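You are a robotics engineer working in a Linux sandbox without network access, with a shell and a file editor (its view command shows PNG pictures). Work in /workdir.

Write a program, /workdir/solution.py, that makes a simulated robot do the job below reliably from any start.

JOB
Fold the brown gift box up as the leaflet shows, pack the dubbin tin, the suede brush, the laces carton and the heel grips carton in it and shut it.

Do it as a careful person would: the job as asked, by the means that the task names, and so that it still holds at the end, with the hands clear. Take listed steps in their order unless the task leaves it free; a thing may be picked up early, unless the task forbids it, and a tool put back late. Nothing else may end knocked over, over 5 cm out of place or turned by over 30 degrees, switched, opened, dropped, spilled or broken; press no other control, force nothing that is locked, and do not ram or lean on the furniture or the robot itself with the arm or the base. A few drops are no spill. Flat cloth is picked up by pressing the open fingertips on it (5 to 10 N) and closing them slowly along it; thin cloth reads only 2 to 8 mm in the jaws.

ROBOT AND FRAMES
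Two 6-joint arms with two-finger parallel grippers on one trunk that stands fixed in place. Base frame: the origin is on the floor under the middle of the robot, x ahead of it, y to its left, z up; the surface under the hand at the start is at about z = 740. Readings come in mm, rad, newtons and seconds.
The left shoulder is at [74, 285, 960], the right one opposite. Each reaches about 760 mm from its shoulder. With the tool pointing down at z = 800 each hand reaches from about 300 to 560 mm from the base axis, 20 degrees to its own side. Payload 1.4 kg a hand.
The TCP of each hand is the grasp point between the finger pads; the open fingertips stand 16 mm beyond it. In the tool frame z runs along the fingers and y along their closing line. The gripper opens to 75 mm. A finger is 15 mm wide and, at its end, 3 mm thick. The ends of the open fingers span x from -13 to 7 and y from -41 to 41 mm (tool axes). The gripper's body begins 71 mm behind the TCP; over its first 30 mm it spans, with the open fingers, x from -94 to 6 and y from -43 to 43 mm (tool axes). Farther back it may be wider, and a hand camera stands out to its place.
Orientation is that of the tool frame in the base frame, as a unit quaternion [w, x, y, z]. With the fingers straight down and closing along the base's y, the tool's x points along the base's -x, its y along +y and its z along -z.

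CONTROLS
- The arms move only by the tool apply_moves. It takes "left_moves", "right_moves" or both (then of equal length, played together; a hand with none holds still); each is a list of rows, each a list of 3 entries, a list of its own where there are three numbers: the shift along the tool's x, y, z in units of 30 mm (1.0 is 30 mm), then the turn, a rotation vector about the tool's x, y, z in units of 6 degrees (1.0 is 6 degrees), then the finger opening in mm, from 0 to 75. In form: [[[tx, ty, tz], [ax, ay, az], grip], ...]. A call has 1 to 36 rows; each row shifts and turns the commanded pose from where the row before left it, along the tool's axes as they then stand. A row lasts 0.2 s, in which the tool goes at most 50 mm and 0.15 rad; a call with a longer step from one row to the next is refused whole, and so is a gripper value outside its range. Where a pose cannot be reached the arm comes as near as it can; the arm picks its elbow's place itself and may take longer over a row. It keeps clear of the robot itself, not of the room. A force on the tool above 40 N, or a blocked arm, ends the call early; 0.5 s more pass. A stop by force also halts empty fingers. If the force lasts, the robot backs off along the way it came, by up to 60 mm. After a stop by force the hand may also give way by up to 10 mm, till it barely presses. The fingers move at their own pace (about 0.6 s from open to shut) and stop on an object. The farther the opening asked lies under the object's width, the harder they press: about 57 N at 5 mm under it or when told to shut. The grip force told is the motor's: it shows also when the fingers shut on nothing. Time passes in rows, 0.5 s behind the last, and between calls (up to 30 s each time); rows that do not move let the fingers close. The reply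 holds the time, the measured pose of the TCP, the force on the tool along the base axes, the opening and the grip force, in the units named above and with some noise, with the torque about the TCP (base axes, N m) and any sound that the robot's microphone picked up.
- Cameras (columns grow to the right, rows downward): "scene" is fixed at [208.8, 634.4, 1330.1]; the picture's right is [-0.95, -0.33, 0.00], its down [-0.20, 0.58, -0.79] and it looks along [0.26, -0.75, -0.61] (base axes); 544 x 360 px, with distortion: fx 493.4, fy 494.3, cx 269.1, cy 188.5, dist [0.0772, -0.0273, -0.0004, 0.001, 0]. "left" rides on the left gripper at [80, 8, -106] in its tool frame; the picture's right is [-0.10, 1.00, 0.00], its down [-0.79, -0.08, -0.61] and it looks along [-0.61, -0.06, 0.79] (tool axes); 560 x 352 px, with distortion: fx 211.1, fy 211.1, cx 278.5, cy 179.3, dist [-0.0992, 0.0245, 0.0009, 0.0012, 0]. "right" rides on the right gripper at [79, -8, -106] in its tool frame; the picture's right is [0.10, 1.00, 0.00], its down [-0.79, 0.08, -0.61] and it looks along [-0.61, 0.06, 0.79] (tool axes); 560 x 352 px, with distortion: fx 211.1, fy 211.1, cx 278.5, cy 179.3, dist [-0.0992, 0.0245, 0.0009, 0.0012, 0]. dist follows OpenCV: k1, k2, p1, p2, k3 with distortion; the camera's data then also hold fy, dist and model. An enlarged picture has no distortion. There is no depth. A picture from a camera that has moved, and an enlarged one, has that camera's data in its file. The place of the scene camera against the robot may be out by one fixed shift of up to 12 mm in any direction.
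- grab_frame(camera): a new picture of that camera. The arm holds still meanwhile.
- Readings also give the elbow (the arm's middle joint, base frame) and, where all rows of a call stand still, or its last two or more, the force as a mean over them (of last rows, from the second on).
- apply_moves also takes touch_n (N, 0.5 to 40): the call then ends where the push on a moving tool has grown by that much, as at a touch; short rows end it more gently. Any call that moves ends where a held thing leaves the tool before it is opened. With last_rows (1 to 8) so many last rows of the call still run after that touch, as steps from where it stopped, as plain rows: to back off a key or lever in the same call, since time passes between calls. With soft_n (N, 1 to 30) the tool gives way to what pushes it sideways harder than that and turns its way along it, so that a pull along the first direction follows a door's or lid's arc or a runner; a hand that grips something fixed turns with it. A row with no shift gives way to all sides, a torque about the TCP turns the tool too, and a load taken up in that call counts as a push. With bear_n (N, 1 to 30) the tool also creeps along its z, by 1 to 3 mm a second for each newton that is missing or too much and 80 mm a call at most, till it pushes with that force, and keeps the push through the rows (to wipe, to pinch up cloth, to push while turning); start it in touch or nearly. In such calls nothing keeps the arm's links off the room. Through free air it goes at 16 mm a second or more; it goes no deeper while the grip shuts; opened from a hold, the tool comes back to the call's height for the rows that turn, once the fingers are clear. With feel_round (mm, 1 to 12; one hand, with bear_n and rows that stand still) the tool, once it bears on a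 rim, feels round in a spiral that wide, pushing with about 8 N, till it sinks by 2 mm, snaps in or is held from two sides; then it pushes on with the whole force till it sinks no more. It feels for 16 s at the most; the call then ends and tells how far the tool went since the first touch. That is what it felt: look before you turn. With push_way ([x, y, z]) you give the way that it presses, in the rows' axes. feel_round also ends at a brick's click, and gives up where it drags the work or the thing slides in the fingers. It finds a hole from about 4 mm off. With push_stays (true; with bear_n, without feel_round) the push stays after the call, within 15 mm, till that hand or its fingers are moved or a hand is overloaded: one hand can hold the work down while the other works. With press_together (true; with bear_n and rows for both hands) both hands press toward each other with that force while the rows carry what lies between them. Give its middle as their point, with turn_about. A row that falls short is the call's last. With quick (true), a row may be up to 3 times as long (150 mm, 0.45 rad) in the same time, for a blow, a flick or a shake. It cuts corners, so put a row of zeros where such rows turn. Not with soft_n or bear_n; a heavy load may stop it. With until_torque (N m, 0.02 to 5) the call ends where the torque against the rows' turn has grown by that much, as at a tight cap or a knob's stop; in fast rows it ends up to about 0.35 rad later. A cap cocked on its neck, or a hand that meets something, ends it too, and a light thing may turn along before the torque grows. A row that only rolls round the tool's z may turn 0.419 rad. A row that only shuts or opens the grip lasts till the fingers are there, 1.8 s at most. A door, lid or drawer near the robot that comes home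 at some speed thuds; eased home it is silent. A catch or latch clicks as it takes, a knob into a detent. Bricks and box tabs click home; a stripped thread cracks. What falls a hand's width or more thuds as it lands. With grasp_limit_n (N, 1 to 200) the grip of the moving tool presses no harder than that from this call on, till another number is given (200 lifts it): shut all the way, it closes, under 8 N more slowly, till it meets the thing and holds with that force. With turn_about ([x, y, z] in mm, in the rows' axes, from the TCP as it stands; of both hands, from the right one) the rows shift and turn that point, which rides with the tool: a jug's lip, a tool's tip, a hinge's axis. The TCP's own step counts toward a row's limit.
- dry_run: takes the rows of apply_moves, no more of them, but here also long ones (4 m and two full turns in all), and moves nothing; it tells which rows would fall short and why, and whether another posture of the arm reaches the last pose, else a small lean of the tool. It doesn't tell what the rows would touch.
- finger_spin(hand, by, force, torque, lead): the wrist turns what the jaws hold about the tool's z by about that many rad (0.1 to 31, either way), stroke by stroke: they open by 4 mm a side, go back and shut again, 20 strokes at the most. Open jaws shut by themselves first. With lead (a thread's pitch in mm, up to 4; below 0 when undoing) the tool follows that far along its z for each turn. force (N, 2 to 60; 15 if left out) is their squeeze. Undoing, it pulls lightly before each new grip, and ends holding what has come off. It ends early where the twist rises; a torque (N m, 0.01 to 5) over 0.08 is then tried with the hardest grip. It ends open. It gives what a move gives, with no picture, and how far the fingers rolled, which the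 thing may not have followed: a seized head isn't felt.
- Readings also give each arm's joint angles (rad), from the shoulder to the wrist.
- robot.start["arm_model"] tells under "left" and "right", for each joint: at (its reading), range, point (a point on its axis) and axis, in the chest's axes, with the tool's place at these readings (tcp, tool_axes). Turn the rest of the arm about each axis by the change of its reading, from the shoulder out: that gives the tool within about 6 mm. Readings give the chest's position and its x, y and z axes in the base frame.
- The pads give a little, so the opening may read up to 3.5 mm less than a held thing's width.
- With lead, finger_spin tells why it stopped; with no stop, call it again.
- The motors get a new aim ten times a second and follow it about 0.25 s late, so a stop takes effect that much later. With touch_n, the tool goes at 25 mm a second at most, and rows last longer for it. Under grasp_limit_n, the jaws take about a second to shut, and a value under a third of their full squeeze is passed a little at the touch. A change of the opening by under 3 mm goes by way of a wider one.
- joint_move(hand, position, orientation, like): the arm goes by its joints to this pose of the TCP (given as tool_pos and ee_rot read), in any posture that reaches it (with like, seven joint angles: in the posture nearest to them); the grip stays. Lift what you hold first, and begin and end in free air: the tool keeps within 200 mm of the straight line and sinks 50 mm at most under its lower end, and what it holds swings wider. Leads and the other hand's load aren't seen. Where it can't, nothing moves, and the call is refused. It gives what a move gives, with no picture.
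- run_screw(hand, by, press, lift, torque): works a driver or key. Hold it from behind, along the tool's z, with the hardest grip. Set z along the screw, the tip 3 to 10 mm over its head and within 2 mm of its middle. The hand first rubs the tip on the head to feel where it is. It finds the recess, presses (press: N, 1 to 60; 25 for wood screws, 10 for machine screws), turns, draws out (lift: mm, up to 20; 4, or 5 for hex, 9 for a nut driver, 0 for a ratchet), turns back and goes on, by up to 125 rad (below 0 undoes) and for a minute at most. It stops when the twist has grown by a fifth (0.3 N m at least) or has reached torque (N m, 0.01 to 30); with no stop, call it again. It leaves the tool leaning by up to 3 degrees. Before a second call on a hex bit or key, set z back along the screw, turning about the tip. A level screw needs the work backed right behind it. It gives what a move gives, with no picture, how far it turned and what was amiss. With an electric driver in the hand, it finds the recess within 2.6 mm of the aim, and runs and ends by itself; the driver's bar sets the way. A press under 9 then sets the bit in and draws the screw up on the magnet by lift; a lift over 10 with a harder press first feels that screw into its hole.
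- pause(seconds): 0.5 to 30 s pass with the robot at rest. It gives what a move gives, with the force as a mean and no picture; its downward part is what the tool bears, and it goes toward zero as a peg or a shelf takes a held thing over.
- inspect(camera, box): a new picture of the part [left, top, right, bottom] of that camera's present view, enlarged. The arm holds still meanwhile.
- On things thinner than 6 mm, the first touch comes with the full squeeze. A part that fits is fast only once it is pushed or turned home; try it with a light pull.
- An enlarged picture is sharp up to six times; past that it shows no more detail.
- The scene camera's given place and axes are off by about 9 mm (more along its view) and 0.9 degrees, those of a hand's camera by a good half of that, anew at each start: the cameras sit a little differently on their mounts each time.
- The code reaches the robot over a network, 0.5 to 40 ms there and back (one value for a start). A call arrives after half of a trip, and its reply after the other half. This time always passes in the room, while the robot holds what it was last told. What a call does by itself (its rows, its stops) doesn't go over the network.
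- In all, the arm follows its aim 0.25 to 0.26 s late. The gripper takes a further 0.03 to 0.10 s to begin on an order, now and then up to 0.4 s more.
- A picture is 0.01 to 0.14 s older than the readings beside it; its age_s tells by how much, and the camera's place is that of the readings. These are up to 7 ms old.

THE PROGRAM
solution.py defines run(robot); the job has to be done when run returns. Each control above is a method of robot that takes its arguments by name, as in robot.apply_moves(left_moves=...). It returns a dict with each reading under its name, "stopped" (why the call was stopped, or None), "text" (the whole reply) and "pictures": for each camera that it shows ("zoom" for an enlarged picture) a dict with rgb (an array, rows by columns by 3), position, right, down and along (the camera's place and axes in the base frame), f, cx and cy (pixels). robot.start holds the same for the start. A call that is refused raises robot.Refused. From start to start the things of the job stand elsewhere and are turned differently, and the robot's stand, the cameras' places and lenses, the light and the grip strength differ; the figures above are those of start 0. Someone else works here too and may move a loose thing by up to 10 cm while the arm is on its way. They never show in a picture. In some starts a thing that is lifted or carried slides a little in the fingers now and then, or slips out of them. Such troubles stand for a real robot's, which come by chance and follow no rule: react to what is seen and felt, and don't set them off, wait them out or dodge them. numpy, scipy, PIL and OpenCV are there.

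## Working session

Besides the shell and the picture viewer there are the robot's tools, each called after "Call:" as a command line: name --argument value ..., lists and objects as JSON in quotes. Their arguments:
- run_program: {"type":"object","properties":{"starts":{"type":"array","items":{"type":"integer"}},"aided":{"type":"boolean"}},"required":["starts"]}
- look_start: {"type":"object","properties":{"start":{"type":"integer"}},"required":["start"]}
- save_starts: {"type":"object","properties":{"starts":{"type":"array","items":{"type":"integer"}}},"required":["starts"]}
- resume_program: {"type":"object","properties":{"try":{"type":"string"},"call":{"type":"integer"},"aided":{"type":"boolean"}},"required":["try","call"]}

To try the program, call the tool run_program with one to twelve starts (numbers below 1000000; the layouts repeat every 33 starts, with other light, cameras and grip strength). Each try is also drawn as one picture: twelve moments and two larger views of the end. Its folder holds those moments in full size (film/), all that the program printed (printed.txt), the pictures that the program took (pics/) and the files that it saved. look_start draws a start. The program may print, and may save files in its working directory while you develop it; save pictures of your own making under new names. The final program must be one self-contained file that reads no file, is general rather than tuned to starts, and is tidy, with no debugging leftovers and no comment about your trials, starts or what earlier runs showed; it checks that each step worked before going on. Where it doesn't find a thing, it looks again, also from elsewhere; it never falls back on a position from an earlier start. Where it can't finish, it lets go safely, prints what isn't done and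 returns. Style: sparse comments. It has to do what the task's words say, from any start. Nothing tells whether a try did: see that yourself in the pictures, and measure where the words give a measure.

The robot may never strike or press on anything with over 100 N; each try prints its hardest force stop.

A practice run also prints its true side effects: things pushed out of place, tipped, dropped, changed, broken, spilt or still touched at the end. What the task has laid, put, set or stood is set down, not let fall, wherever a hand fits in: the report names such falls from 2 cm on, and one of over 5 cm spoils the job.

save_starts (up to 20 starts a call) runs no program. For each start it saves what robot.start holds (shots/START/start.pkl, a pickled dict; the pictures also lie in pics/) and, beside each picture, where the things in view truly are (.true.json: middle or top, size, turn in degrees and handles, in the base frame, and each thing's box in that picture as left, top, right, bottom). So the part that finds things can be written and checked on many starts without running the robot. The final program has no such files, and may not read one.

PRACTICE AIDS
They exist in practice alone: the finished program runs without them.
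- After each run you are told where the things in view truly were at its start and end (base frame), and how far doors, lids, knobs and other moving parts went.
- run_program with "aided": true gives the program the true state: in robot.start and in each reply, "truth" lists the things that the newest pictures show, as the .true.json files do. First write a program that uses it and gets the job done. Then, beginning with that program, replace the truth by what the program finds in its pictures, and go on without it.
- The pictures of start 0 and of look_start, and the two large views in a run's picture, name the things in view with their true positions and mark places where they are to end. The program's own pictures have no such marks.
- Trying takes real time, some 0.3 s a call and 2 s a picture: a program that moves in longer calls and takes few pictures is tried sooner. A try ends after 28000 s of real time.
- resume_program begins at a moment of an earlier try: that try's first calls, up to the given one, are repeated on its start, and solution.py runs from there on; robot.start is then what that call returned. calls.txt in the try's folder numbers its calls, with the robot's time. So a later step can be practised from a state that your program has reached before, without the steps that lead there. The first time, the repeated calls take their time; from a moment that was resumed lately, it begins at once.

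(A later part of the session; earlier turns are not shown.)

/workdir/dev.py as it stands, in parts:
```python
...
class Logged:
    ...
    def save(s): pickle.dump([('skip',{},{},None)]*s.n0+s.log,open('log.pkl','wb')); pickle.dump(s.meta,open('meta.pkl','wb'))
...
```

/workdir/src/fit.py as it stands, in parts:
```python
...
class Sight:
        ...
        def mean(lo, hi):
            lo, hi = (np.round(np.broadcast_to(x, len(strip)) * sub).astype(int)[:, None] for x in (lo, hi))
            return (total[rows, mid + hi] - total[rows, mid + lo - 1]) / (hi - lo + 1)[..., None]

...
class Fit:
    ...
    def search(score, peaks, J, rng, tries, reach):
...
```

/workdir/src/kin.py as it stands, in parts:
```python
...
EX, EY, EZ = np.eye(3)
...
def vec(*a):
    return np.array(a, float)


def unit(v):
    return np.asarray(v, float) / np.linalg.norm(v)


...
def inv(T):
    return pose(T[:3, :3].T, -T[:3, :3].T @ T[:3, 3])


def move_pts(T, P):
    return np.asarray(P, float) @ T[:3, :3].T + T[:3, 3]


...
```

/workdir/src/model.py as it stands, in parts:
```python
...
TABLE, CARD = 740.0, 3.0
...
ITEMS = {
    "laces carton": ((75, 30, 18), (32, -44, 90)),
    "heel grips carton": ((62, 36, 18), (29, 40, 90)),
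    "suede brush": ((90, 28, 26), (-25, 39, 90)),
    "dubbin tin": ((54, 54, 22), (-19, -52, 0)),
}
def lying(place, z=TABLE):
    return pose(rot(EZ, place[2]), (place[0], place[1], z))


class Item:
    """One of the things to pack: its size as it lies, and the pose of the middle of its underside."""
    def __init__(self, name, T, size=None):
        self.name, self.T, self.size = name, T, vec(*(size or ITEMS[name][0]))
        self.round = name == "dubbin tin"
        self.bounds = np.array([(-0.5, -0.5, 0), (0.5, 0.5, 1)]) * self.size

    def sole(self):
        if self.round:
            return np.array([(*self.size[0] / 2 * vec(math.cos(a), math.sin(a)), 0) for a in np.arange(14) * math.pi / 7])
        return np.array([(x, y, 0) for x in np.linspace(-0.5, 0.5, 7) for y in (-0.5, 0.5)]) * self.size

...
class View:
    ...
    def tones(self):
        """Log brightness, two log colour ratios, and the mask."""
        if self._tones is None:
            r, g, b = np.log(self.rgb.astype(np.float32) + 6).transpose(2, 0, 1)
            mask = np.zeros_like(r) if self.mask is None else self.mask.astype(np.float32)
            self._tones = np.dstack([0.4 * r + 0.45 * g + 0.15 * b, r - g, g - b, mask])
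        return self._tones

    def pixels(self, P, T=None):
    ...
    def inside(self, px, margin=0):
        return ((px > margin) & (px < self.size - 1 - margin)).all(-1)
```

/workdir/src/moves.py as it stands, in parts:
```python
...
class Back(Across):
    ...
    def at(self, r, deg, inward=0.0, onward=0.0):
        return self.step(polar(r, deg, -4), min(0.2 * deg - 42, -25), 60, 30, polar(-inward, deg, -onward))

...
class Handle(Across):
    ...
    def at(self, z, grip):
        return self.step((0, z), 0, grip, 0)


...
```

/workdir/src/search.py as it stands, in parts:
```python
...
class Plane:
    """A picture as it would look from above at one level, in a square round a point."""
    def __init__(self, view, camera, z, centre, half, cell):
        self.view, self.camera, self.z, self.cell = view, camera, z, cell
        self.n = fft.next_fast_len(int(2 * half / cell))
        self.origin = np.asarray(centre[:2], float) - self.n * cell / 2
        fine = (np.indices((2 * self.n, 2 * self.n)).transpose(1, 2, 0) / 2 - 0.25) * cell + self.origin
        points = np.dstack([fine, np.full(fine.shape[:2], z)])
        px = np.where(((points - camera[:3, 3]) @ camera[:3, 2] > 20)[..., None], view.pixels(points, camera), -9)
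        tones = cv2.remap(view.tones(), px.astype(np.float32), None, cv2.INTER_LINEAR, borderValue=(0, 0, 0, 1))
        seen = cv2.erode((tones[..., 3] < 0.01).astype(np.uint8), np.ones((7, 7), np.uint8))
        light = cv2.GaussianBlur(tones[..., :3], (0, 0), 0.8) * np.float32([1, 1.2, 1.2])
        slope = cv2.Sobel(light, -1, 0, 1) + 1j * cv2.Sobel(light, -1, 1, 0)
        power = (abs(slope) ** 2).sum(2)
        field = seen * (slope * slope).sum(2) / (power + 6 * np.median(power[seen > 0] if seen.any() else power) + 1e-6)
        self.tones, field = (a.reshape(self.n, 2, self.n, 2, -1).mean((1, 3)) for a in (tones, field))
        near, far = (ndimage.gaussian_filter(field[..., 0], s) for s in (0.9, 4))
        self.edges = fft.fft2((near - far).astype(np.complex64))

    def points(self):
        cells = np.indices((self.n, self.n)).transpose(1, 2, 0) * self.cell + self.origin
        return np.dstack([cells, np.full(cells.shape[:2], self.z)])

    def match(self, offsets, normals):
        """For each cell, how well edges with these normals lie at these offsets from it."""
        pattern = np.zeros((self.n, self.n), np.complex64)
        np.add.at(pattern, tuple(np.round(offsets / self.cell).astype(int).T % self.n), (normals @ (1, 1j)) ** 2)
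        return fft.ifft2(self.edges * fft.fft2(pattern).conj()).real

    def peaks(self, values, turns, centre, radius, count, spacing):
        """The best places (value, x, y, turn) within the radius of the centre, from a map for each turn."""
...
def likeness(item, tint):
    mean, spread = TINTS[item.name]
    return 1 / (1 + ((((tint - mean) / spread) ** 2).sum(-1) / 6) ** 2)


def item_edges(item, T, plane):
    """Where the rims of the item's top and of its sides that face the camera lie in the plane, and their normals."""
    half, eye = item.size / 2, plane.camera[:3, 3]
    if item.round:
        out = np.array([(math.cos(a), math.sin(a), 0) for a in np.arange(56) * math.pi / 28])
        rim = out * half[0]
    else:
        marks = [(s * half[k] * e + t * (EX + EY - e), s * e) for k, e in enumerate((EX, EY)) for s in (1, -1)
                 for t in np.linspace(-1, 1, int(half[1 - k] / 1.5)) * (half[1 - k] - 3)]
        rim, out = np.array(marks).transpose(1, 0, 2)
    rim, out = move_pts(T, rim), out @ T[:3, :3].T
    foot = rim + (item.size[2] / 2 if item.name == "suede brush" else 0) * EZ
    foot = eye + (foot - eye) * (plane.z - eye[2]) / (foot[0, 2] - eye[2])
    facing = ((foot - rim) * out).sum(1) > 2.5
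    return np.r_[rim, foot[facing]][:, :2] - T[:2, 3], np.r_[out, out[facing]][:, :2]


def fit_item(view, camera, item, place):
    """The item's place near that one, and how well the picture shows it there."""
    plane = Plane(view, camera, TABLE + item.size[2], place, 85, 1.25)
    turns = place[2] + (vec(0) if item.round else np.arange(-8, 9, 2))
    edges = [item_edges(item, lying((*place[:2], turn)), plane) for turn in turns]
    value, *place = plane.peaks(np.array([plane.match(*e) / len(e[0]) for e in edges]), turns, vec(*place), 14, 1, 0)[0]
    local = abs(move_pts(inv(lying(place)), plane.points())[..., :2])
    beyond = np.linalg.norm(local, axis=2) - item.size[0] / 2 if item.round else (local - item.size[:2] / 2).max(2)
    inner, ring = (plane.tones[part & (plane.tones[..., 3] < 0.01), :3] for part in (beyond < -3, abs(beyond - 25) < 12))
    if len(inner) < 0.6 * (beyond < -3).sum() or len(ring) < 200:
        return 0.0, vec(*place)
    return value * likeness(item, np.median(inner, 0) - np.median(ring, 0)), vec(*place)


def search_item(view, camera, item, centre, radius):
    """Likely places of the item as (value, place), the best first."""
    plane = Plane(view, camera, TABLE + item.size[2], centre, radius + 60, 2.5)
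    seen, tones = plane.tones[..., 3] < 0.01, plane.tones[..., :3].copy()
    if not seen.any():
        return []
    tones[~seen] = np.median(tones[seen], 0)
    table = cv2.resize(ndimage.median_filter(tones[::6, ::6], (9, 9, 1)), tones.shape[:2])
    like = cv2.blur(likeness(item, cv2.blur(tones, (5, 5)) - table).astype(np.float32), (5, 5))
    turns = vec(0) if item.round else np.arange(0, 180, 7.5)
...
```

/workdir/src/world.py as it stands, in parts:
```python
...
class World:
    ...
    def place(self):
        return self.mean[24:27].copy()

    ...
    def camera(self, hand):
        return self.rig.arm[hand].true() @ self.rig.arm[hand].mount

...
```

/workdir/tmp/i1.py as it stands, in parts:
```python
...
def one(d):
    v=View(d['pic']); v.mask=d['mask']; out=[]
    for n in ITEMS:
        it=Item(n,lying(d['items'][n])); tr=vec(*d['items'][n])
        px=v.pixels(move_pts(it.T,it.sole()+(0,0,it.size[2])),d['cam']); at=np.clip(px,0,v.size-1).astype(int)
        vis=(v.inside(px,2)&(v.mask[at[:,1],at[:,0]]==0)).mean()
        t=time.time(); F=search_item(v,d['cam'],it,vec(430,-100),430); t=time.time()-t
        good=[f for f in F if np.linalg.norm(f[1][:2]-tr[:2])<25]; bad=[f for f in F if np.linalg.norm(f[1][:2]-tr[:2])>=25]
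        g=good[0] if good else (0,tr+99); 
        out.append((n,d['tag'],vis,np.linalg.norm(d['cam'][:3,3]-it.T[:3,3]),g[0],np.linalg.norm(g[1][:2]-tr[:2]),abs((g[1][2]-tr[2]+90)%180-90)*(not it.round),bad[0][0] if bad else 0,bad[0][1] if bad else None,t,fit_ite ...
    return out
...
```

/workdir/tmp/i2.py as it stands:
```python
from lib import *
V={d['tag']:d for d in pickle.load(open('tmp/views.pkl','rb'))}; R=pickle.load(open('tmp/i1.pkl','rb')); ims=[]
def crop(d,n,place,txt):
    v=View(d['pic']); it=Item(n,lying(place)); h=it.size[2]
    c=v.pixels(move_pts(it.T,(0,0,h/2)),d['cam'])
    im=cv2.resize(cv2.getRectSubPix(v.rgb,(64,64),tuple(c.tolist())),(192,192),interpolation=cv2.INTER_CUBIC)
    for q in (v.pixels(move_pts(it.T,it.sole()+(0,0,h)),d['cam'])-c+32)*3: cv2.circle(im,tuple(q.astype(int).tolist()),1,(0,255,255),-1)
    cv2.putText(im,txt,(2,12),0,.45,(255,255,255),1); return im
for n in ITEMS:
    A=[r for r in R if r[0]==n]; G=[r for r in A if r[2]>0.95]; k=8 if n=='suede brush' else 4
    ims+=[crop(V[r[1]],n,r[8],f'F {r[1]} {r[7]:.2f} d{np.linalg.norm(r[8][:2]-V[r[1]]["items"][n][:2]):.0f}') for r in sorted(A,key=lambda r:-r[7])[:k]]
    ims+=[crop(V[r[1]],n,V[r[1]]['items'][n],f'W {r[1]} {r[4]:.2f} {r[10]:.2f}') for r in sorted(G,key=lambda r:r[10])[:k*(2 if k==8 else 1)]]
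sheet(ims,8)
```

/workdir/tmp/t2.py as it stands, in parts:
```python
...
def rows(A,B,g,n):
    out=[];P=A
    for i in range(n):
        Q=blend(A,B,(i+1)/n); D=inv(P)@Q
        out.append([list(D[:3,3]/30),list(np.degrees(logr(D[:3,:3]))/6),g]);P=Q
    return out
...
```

View /workdir/tmp/m.png

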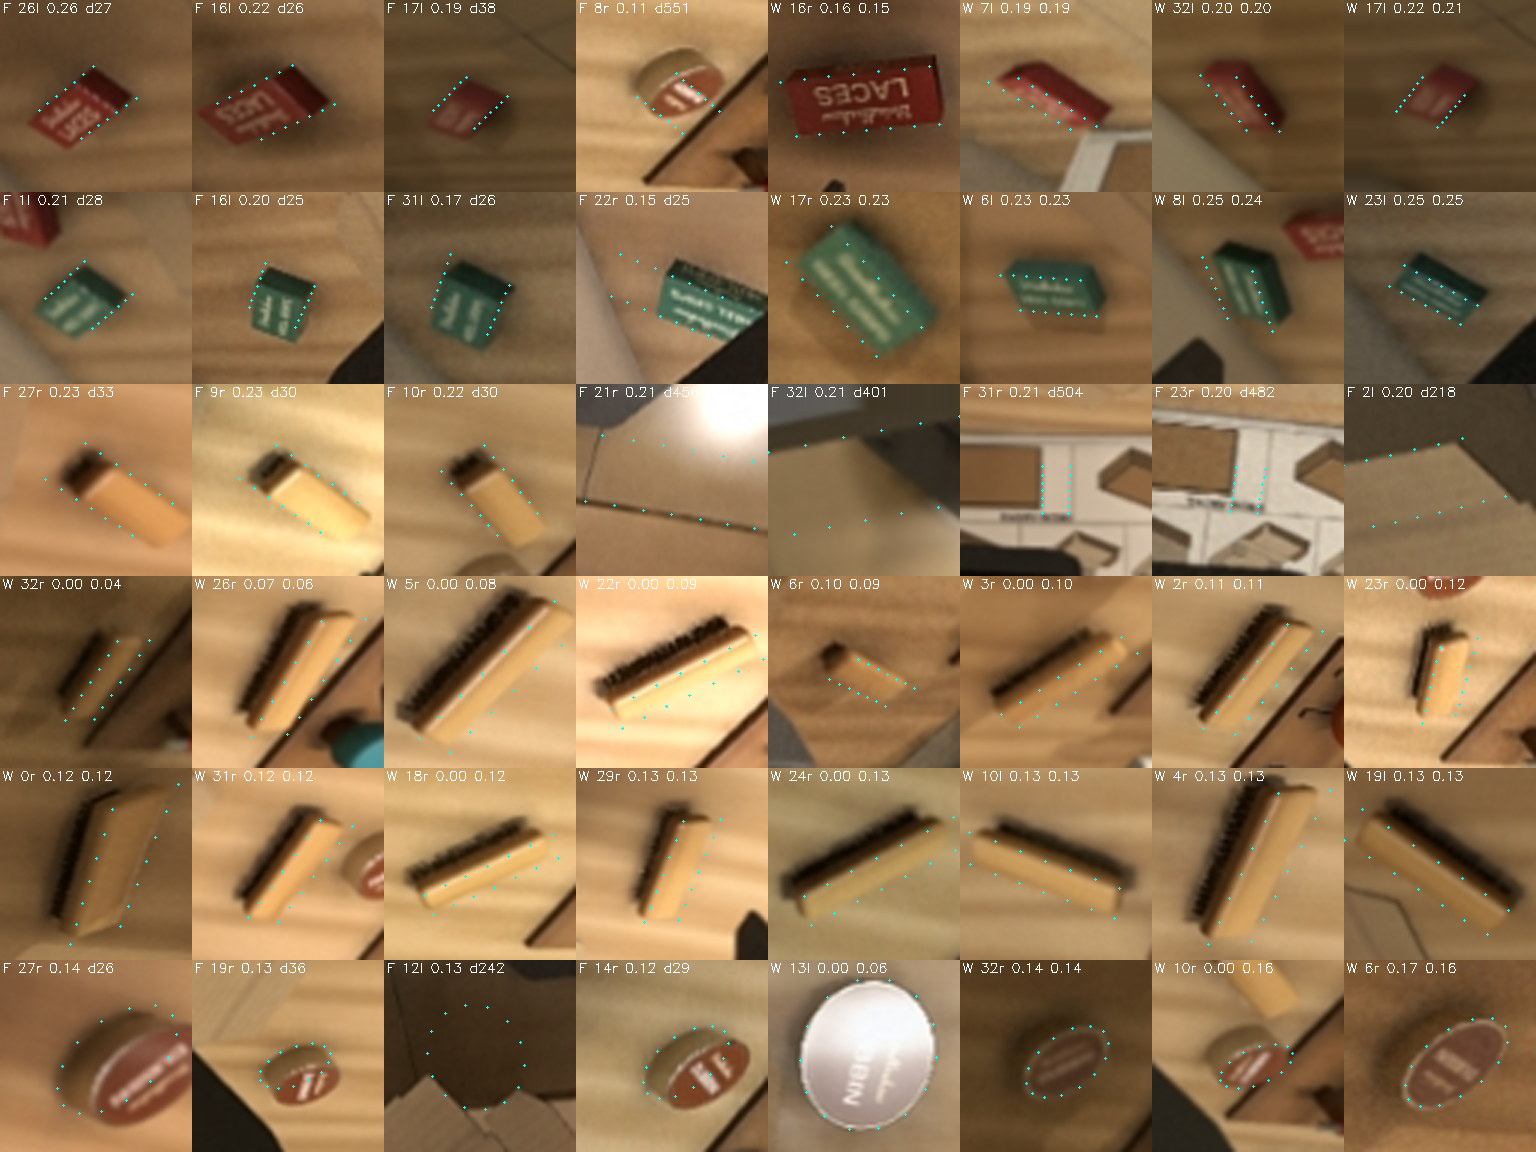

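```bash
cd /workdir && python3 - <<'EOF'
p='/workdir/src/search.py'; s=open(p).read()
i=s.index('def item_edges')
s=s[:i]+'''def item_edges(item, T, plane):
    """The item's edges as the plane should show them: offsets, and normals whose length gives a weight."""
    half, eye = item.size / 2, plane.camera[:3, 3]
    if item.round:
        out = np.array([(math.cos(a), math.sin(a), 0) for a in np.arange(56) * math.pi / 28])
        rim, stops = out * half[0], np.zeros((0, 3))
    else:
        rim, out = np.array([(s * half[k] * e + t * (EX + EY - e), s * e) for k, e in enumerate((EX, EY)) for s in (1, -1)
                             for t in np.linspace(-1, 1, int(half[1 - k] / 1.5)) * (half[1 - k] - 3)]).transpose(1, 0, 2)
        stops = np.array([(s * (half[0] + t), y, 0) for s in (1, -1) for t in range(8, 30, 5) for y in (-half[1], half[1])])
    rim, out = move_pts(T, rim), out @ T[:3, :3].T

    def seen(P, z):
        return eye + (P + z * EZ - eye) * (plane.z - eye[2]) / (T[2, 3] + z - eye[2])

    def beyond(A, B, least):
        return ((A - B) * out).sum(1) > least

    if item.name == "suede brush":
        top, wood, foot = seen(rim - out, item.size[2] - 3), seen(rim, 13), seen(rim - 3 * out, 0)
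        top = np.where(beyond(wood, top, 0)[:, None], wood, top)
    else:
        top, foot = seen(rim, item.size[2]), seen(rim, 0)
    side = beyond(foot, top, 2.5)
    points = np.r_[top, foot[side], seen(move_pts(T, stops), item.size[2] - 5)]
    normals = np.r_[out, out[side], np.tile(0.7 * T[:3, 0], (len(stops), 1))] / math.sqrt(len(out) + side.sum())
    return (points - T[:3, 3])[:, :2], normals[:, :2]


def fit_item(view, camera, item, place):
    """How well the picture shows the item near that place, and where."""
    plane = Plane(view, camera, TABLE + item.size[2], place, 85, 1.25)
    turns = place[2] + (vec(0) if item.round else np.arange(-8, 9, 2))
    maps = np.array([plane.match(*item_edges(item, lying((*place[:2], turn)), plane)) for turn in turns])
    value, *place = plane.peaks(maps, turns, vec(*place), 14, 1, 0)[0]
    local = abs(move_pts(inv(lying(place)), plane.points())[..., :2])
    beyond = np.linalg.norm(local, axis=2) - item.size[0] / 2 if item.round else (local - item.size[:2] / 2).max(2)
    inner, ring = (plane.tones[part & (plane.tones[..., 3] < 0.01), :3] for part in (beyond < -5, abs(beyond - 25) < 12))
    if len(inner) < 0.6 * (beyond < -5).sum() or len(ring) < 200:
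        return 0.0, vec(*place)
    return value * likeness(item, np.median(inner, 0) - np.median(ring, 0)), vec(*place)


def search_item(view, camera, item, low, high):
    """Likely places of the item between two corners of the table, as (value, place), the best first."""
    turns, found = vec(0) if item.round else np.arange(0, 180, 7.5), []
    for centre in product(*(np.linspace(a, b, 2 * math.ceil((b - a) / 130) + 1)[1::2] for a, b in zip(low, high))):
        d = vec(*centre, TABLE) - camera[:3, 3]
        if -d[2] < 0.5 * np.linalg.norm(d) or d @ camera[:3, 2] < 20 or not view.inside(view.pixels(d + camera[:3, 3], camera), -60):
            continue
        plane = Plane(view, camera, TABLE + item.size[2], centre, 160, 2.5)
        seen = plane.tones[..., 3] < 0.01
        if seen.mean() > 0.05:
            tint = cv2.blur(plane.tones[..., :3], (5, 5)) - np.median(plane.tones[seen, :3], 0)
            like = 0.3 + cv2.blur(likeness(item, tint) * seen, (5, 5))
            maps = np.array([plane.match(*item_edges(item, lying((*centre, turn)), plane)) * like for turn in turns])
            found += plane.peaks(maps, turns, vec(*centre), 94, 2, 20)
    found = [fit_item(view, camera, item, p[1:]) for p in sorted(found, reverse=True)[:6]]
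    return sorted(found, key=lambda f: -f[0])
'''
open(p,'w').write(s)
p='/workdir/tmp/i1.py'; s=open(p).read()
s=s.replace("vec(430,-100),430)","(180,-520),(720,290))").replace("vis=(v.inside(px,2)&(v.mask[at[:,1],at[:,0]]==0)).mean()","vis=(v.inside(px,2)&(v.mask[at[:,1],at[:,0]]==0)).mean()*(unit(d['cam'][:3,3]-it.T[:3,3])[2]>0.56)")
s=s.replace("<25]","<40]").replace(">=25]",">=40]")
open(p,'w').write(s)
EOF
time ./py tmp/i1.py; ./py tmp/i2.py
```

```text
laces carton 36 t 1.08 found first 36
  true [0.23 0.27 0.3  0.36 0.41] at truth [0.21 0.27 0.29 0.35 0.4 ] err [2.   2.64] [0.5 1.5]  false [0.07 0.08 0.09 0.12]
     false 11r 0.117 [508.75 239.64  60.5 ]
     false 14r 0.112 [343.25 215.89  80.5 ]
     false 9l 0.111 [701.    88.93 174.5 ]
     weak 13r 319 0.227 0.225
     weak 16r 347 0.237 0.211
     weak 3r 370 0.262 0.259
     weak 0r 387 0.264 0.269
heel grips carton 20 t 1.05 found first 20
  true [0.22 0.27 0.3  0.34 0.39] at truth [0.22 0.27 0.31 0.34 0.38] err [2.2  3.08] [0.5  1.55]  false [0.02 0.04 0.05 0.1 ]
     false 27l 0.105 [ 501.75 -301.96  124.  ]
     false 25r 0.083 [230.25 -91.25  90.5 ]
     false 16l 0.081 [466.25 337.14 151.5 ]
     weak 17r 389 0.223 0.219
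     weak 6l 578 0.229 0.228
     weak 32r 433 0.27 0.273
     weak 25l 597 0.288 0.287
suede brush 33 t 1.12 found first 14
  true [0.   0.   0.13 0.17 0.24] at truth [0.05 0.13 0.15 0.17 0.23] err [  7.09 140.01] [ 1. 81.]  false [0.16 0.17 0.19 0.23]
     false 1r 0.232 [ 232.75 -170.     90.  ]
     false 21r 0.223 [ 232.75 -203.21   94.  ]
     false 31r 0.21 [ 232.75 -216.96   93.5 ]
     weak 5r 498 0 0.181
     weak 19l 448 0 0.147
     weak 24r 543 0 0.158
     weak 31r 593 0 0.107
dubbin tin 35 t 0.54 found first 34
  true [0.06 0.2  0.25 0.28 0.31] at truth [0.06 0.19 0.23 0.25 0.29] err [1.56 4.15] [0. 0.]  false [0.08 0.09 0.1  0.13]
     false 18l 0.132 [221.5   87.68   0.  ]
     false 28r 0.113 [678.5 -55.    0. ]
     false 23l 0.112 [ 373.25 -335.18    0.  ]
     weak 13l 316 0.063 0.057
     weak 32r 566 0.145 0.136
     weak 6r 498 0.174 0.164
     weak 3r 496 0.193 0.194
real	2m19.094s
user	4m0.848s
sys	0m0.440s
```

```bash
cd /workdir && python3 - <<'EOF'
p='/workdir/src/search.py'; s=open(p).read()
s=s.replace('''    def match(self, offsets, normals):
        """For each cell, how well edges with these normals lie at these offsets from it."""
        pattern = np.zeros((self.n, self.n), np.complex64)
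        np.add.at(pattern, tuple(np.round(offsets / self.cell).astype(int).T % self.n), (normals @ (1, 1j)) ** 2)
        return fft.ifft2(self.edges * fft.fft2(pattern).conj()).real
''','''    def summed(self, spectrum, offsets, weights):
        pattern = np.zeros((self.n, self.n), np.complex64)
        np.add.at(pattern, tuple(np.round(offsets[:, :2] / self.cell).astype(int).T % self.n), weights)
        return fft.ifft2(spectrum * fft.fft2(pattern).conj()).real

    def match(self, offsets, normals):
        """For each cell, how well edges with these normals lie at these offsets from it."""
        return self.summed(self.edges, offsets, (normals[:, :2] @ (1, 1j)) ** 2)
''')
s=s.replace('''        self.edges = fft.fft2((near - far).astype(np.complex64))
''','''        self.edges = fft.fft2((near - far).astype(np.complex64))
        self.seen = self.tones[..., 3] < 0.01
        self.tint = self.tones[..., :3] - (np.median(self.tones[self.seen, :3], 0) if self.seen.any() else 0)
        self.dark = fft.fft2(np.clip(-0.35 - self.tint[..., 0], 0, 0.6) / 0.6 * self.seen)
''')
i=s.index('def item_edges')
s=s[:i]+'''def item_map(item, T, plane):
    """For each cell of the plane, how well it shows the item there, as seen when it lies at T."""
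    half, eye = item.size / 2, plane.camera[:3, 3]
    if item.round:
        out = np.array([(math.cos(a), math.sin(a), 0) for a in np.arange(56) * math.pi / 28])
        rim = out * half[0]
    else:
        rim, out = np.array([(s * half[k] * e + t * (EX + EY - e), s * e) for k, e in enumerate((EX, EY)) for s in (1, -1)
                             for t in np.linspace(-1, 1, int(half[1 - k] / 1.5)) * (half[1 - k] - 3)]).transpose(1, 0, 2)
    rim, out = move_pts(T, rim), out @ T[:3, :3].T

    def seen(P, z):
        return eye + (P + z * EZ - eye) * (plane.z - eye[2]) / (T[2, 3] + z - eye[2]) - T[:3, 3]

    top, foot = seen(rim, item.size[2]), seen(rim, 0)
    if item.bristles:
        top, wood, foot = seen(rim - out, item.size[2] - 3), seen(rim, 13), seen(rim - 3 * out, 0)
        top = np.where(((wood - top) * out).sum(1, keepdims=True) > 0, wood, top)
    side = ((foot - top) * out).sum(1) > 2.5
    value = plane.match(np.r_[top, foot[side]], np.r_[out, out[side]]) / (len(out) + side.sum())
    if item.bristles:
        band = (top + foot)[side] / 2
        around = np.r_[top - 6 * out, top[~side] + 7 * out[~side], foot[side] + 12 * out[side]]
        dark = plane.summed(plane.dark, np.r_[band, around], np.r_[np.full(len(band), 1 / (len(band) + 2)), np.full(len(around), -2.5 / len(around))])
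        value = np.maximum(value, 0) * np.maximum(0.45 + 2 * dark + 0.55 * (len(band) == 0), 0)
    return value


def fit_item(view, camera, item, place):
    """How well the picture shows the item near that place, and where."""
    plane = Plane(view, camera, TABLE + item.size[2], place, 85, 1.25)
    turns = place[2] + (vec(0) if item.round else np.arange(-8, 9, 2))
    maps = np.array([item_map(item, lying((*place[:2], turn)), plane) for turn in turns])
    value, *place = plane.peaks(maps, turns, vec(*place), 14, 1, 0)[0]
    local = abs(move_pts(inv(lying(place)), plane.points())[..., :2])
    beyond = np.linalg.norm(local, axis=2) - item.size[0] / 2 if item.round else (local - item.size[:2] / 2).max(2)
    inner, ring = (plane.tint[part & plane.seen] for part in (beyond < -5, abs(beyond - 25) < 12))
    if len(inner) < 0.6 * (beyond < -5).sum() or len(ring) < 200:
        return 0.0, vec(*place)
    return value * likeness(item, np.median(inner, 0) - np.median(ring, 0)), vec(*place)


def search_item(view, camera, item, low, high):
    """Likely places of the item between two corners of the table, as (value, place), the best first."""
    turns, found = vec(0) if item.round else np.arange(0, 180, 7.5), []
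    for centre in product(*(np.linspace(a, b, 2 * math.ceil((b - a) / 130) + 1)[1::2] for a, b in zip(low, high))):
        d = vec(*centre, TABLE) - camera[:3, 3]
        if -d[2] < 0.5 * np.linalg.norm(d) or d @ camera[:3, 2] < 20 or not view.inside(view.pixels(d + camera[:3, 3], camera), -60):
            continue
        plane = Plane(view, camera, TABLE + item.size[2], centre, 160, 2.5)
        like = 0.3 + cv2.blur(likeness(item, cv2.blur(plane.tint, (5, 5))) * plane.seen, (5, 5))
        maps = np.array([item_map(item, lying((*centre, turn)), plane) * like for turn in turns])
        found += plane.peaks(maps, turns, vec(*centre), 94, 2, 20)
    found = [fit_item(view, camera, item, p[1:]) for p in sorted(found, reverse=True)[:6]]
    return sorted(found, key=lambda f: -f[0])
'''
open(p,'w').write(s)
p='/workdir/src/model.py'; s=open(p).read()
s=s.replace('''        self.round = name == "dubbin tin"
''','''        self.round, self.bristles = name == "dubbin tin", name == "suede brush"
''')
open(p,'w').write(s)
for f in('i1','i2'):
    p=f'/workdir/tmp/{f}.py'; s=open(p).read()
    s=s.replace("for n in ITEMS:","for n in [k for k in ITEMS if len(sys.argv)<2 or sys.argv[1] in k]:")
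    open(p,'w').write(s)
EOF
time ./py tmp/i1.py brush; ./py tmp/i2.py brush
```

```text
suede brush 33 t 1.3 found first 15
  true [0.   0.17 0.21 0.25 0.38] at truth [0.05 0.15 0.21 0.24 0.39] err [ 6.07 16.24] [1.  2.5]  false [0.16 0.2  0.23 0.28]
     false 18l 0.277 [362.   290.89   0.  ]
     false 5l 0.276 [295.75 287.14   2.  ]
     false 26l 0.269 [262.   242.14   0.  ]
     weak 2r 588 0 0.079
     weak 32r 669 0 0.067
     weak 26r 620 0.062 0.047
     weak 31r 593 0.163 0.146
real	0m48.723s
user	1m24.844s
sys	0m0.321s
```

View /workdir/tmp/m.png

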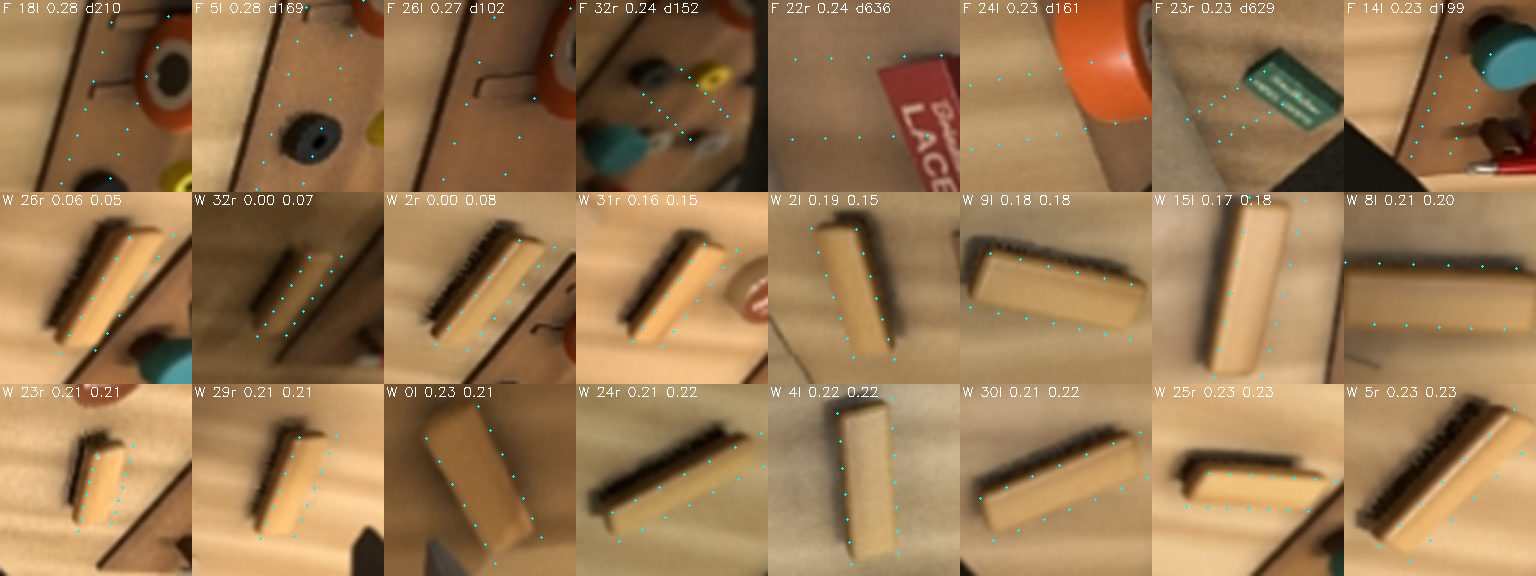

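```bash
cd /workdir && cat > tmp/i3.py <<'EOF'
from lib import *
V=pickle.load(open('tmp/views.pkl','rb')); rows=[]
n='suede brush'
for d in V:
    v=View(d['pic']); v.mask=d['mask']; it=Item(n,lying(d['items'][n])); e=move_pts(inv(it.T),d['cam'][:3,3])
    px=v.pixels(move_pts(it.T,it.sole()*1.3+(0,0,20)),d['cam']); at=np.clip(px,0,v.size-1).astype(int)
    if not (v.inside(px,2)&(v.mask[at[:,1],at[:,0]]==0)).all(): continue
    s=np.sign(e[1]); y=np.arange(-35,60,.25)
    P=np.array([[(x,s*t,26) for t in y] for x in np.linspace(-25,25,9)])
    im=cv2.remap(v.rgb,v.pixels(move_pts(it.T,P),d['cam']).astype(np.float32),None,cv2.INTER_CUBIC).mean(0)
    im=np.clip(im/np.median(im[:,0])*170,0,255); k=abs(e[1])/(e[2]-26)
    R=np.repeat(im[None],14,0).astype(np.uint8)
    for (yy,z),c in(((-14,26),(0,255,255)),((14,26),(0,255,255)),((14,13),(255,0,0)),((11,0),(0,255,0))):
        t=abs(e[1])+(yy-abs(e[1]))*(26-e[2])/(z-e[2]); j=int((t+35)*4)
        if 0<=j<len(y): R[:4,j]=c
    rows.append((k,R))
rows.sort(key=lambda r:r[0]); print([round(r[0],2) for r in rows])
M=np.concatenate([r[1] for r in rows]); Image.fromarray(cv2.resize(M,None,fx=3,fy=1.5,interpolation=cv2.INTER_NEAREST)).save('tmp/m.png')
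EOF
./py tmp/i3.py
```

```text
[np.float64(0.01), np.float64(0.09), np.float64(0.09), np.float64(0.1), np.float64(0.11), np.float64(0.11), np.float64(0.13), np.float64(0.25), np.float64(0.28), np.float64(0.32), np.float64(0.35), np.float64(0.36), np.float64(0.37), np.float64(0.43), np.float64(0.45), np.float64(0.52), np.float64(0.62), np.float64(0.64), np.float64(0.73), np.float64(0.76), np.float64(0.76), np.float64(0.77), np.float64(0.82), np.float64(0.85), np.float64(1.01), np.float64(1.07), np.float64(1.08), np.float64(1.15), np.float64(1.19), np.float64(1.19), np.float64(1.2), np.float64(1.22), np.float64(1.26), np.float64(1.33), np.float64(1.61), np.float64(1.61), np.float64(1.78)]
```

View /workdir/tmp/m.png

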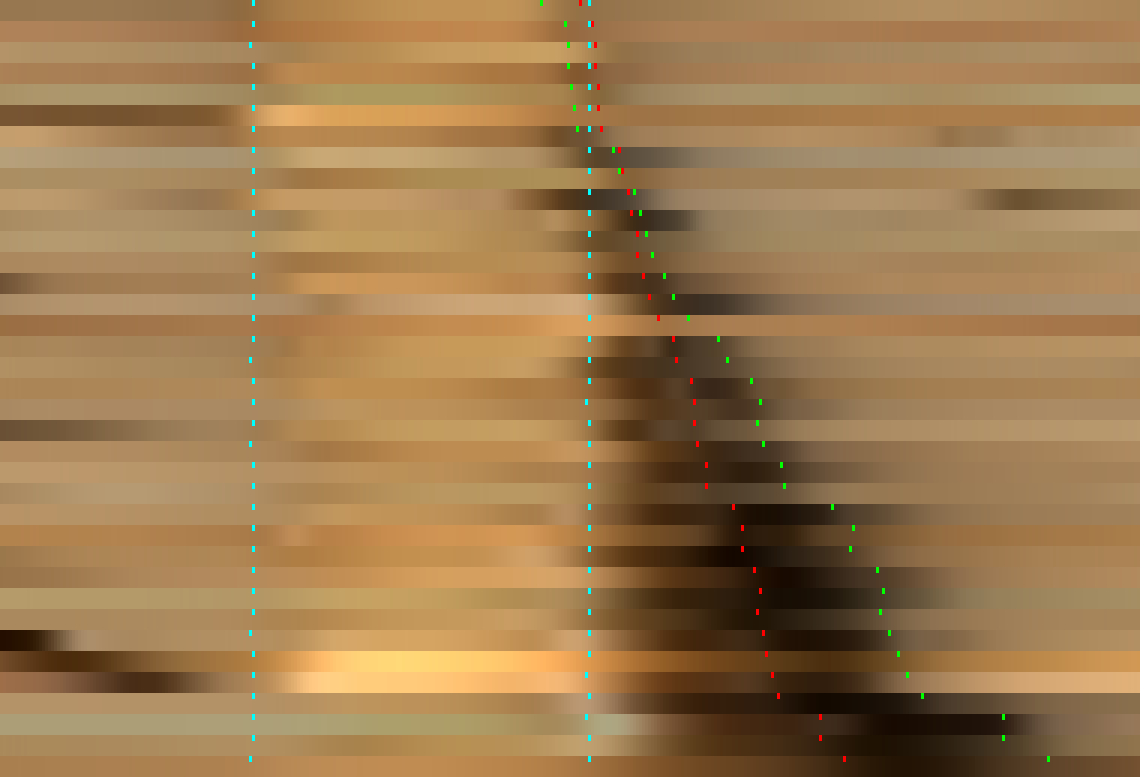

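```bash
cd /workdir && python3 - <<'EOF'
p='/workdir/src/search.py'; s=open(p).read()
i=s.index('    top, foot = seen(rim, item.size[2]), seen(rim, 0)'); j=s.index('def search_item')
s=s[:i]+'''    rim -= out * item.bristles
    top, foot = seen(rim, item.size[2] - 2.5 * item.bristles), seen(rim, 0)
    side, across = ((foot - top) * out).sum(1) > 2.5, out @ T[:3, 1]
    parts = [plane.match(np.r_[top[k], foot[k & side]], np.r_[out[k], out[k & side]]) / (k.sum() + (k & side).sum())
             for k in (across > 0.6, across < -0.6, abs(across) <= 0.6)]
    value = 1 / np.mean([1 / (np.maximum(p, 0) + 0.04) for p in parts], 0) - 0.04
    if item.bristles:
        band = ((top + foot) / 2)[((foot - top) * out).sum(1) > 6]
        dark = plane.summed(plane.dark, np.r_[band, top - 7 * out], np.r_[np.full(len(band), 1 / (len(band) + 3)), np.full(len(top), -2 / len(top))])
        value *= np.maximum(1 - 0.5 * len(band) / (len(band) + 3) + 1.3 * dark, 0)
    return value


def fit_item(view, camera, item, place):
    """How well the picture shows the item near that place, and where."""
    plane = Plane(view, camera, TABLE + item.size[2], place, 85, 1.25)
    turns = place[2] + (vec(0) if item.round else np.arange(-8, 9, 2))
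    maps = np.array([item_map(item, lying((*place[:2], turn)), plane) for turn in turns])
    value, *place = plane.peaks(maps, turns, vec(*place), 14, 1, 0)[0]
    local = abs(move_pts(inv(lying(place)), plane.points())[..., :2])
    beyond = np.linalg.norm(local, axis=2) - item.size[0] / 2 if item.round else (local - item.size[:2] / 2).max(2)
    inner, ring = (plane.tint[part & plane.seen] for part in (beyond < -5, abs(beyond - 25) < 12))
    if len(inner) < 0.6 * (beyond < -5).sum() or len(ring) < 200:
        return 0.0, vec(*place)
    table = np.median(ring[ring[:, 0] >= np.percentile(ring[:, 0], 30)], 0)
    return value * likeness(item, np.median(inner, 0) - table), vec(*place)


'''+s[j:]
open(p,'w').write(s)
EOF
time ./py tmp/i1.py brush; ./py tmp/i2.py brush
```

```text
suede brush 33 t 1.61 found first 32
  true [0.11 0.25 0.3  0.35 0.42] at truth [0.1  0.25 0.3  0.34 0.41] err [2.01 3.56] [0.5 2. ]  false [0.09 0.12 0.14 0.19]
     false 22r 0.19 [ 289.5  -383.93   92.  ]
     false 26l 0.167 [408.25 304.64  56.  ]
     false 15r 0.163 [ 495.5  -341.43  142.5 ]
     weak 32r 669 0.106 0.103
     weak 0l 372 0.209 0.21
     weak 8r 445 0.224 0.236
     weak 23r 602 0.246 0.245
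real	0m59.609s
user	1m46.203s
sys	0m0.280s
```

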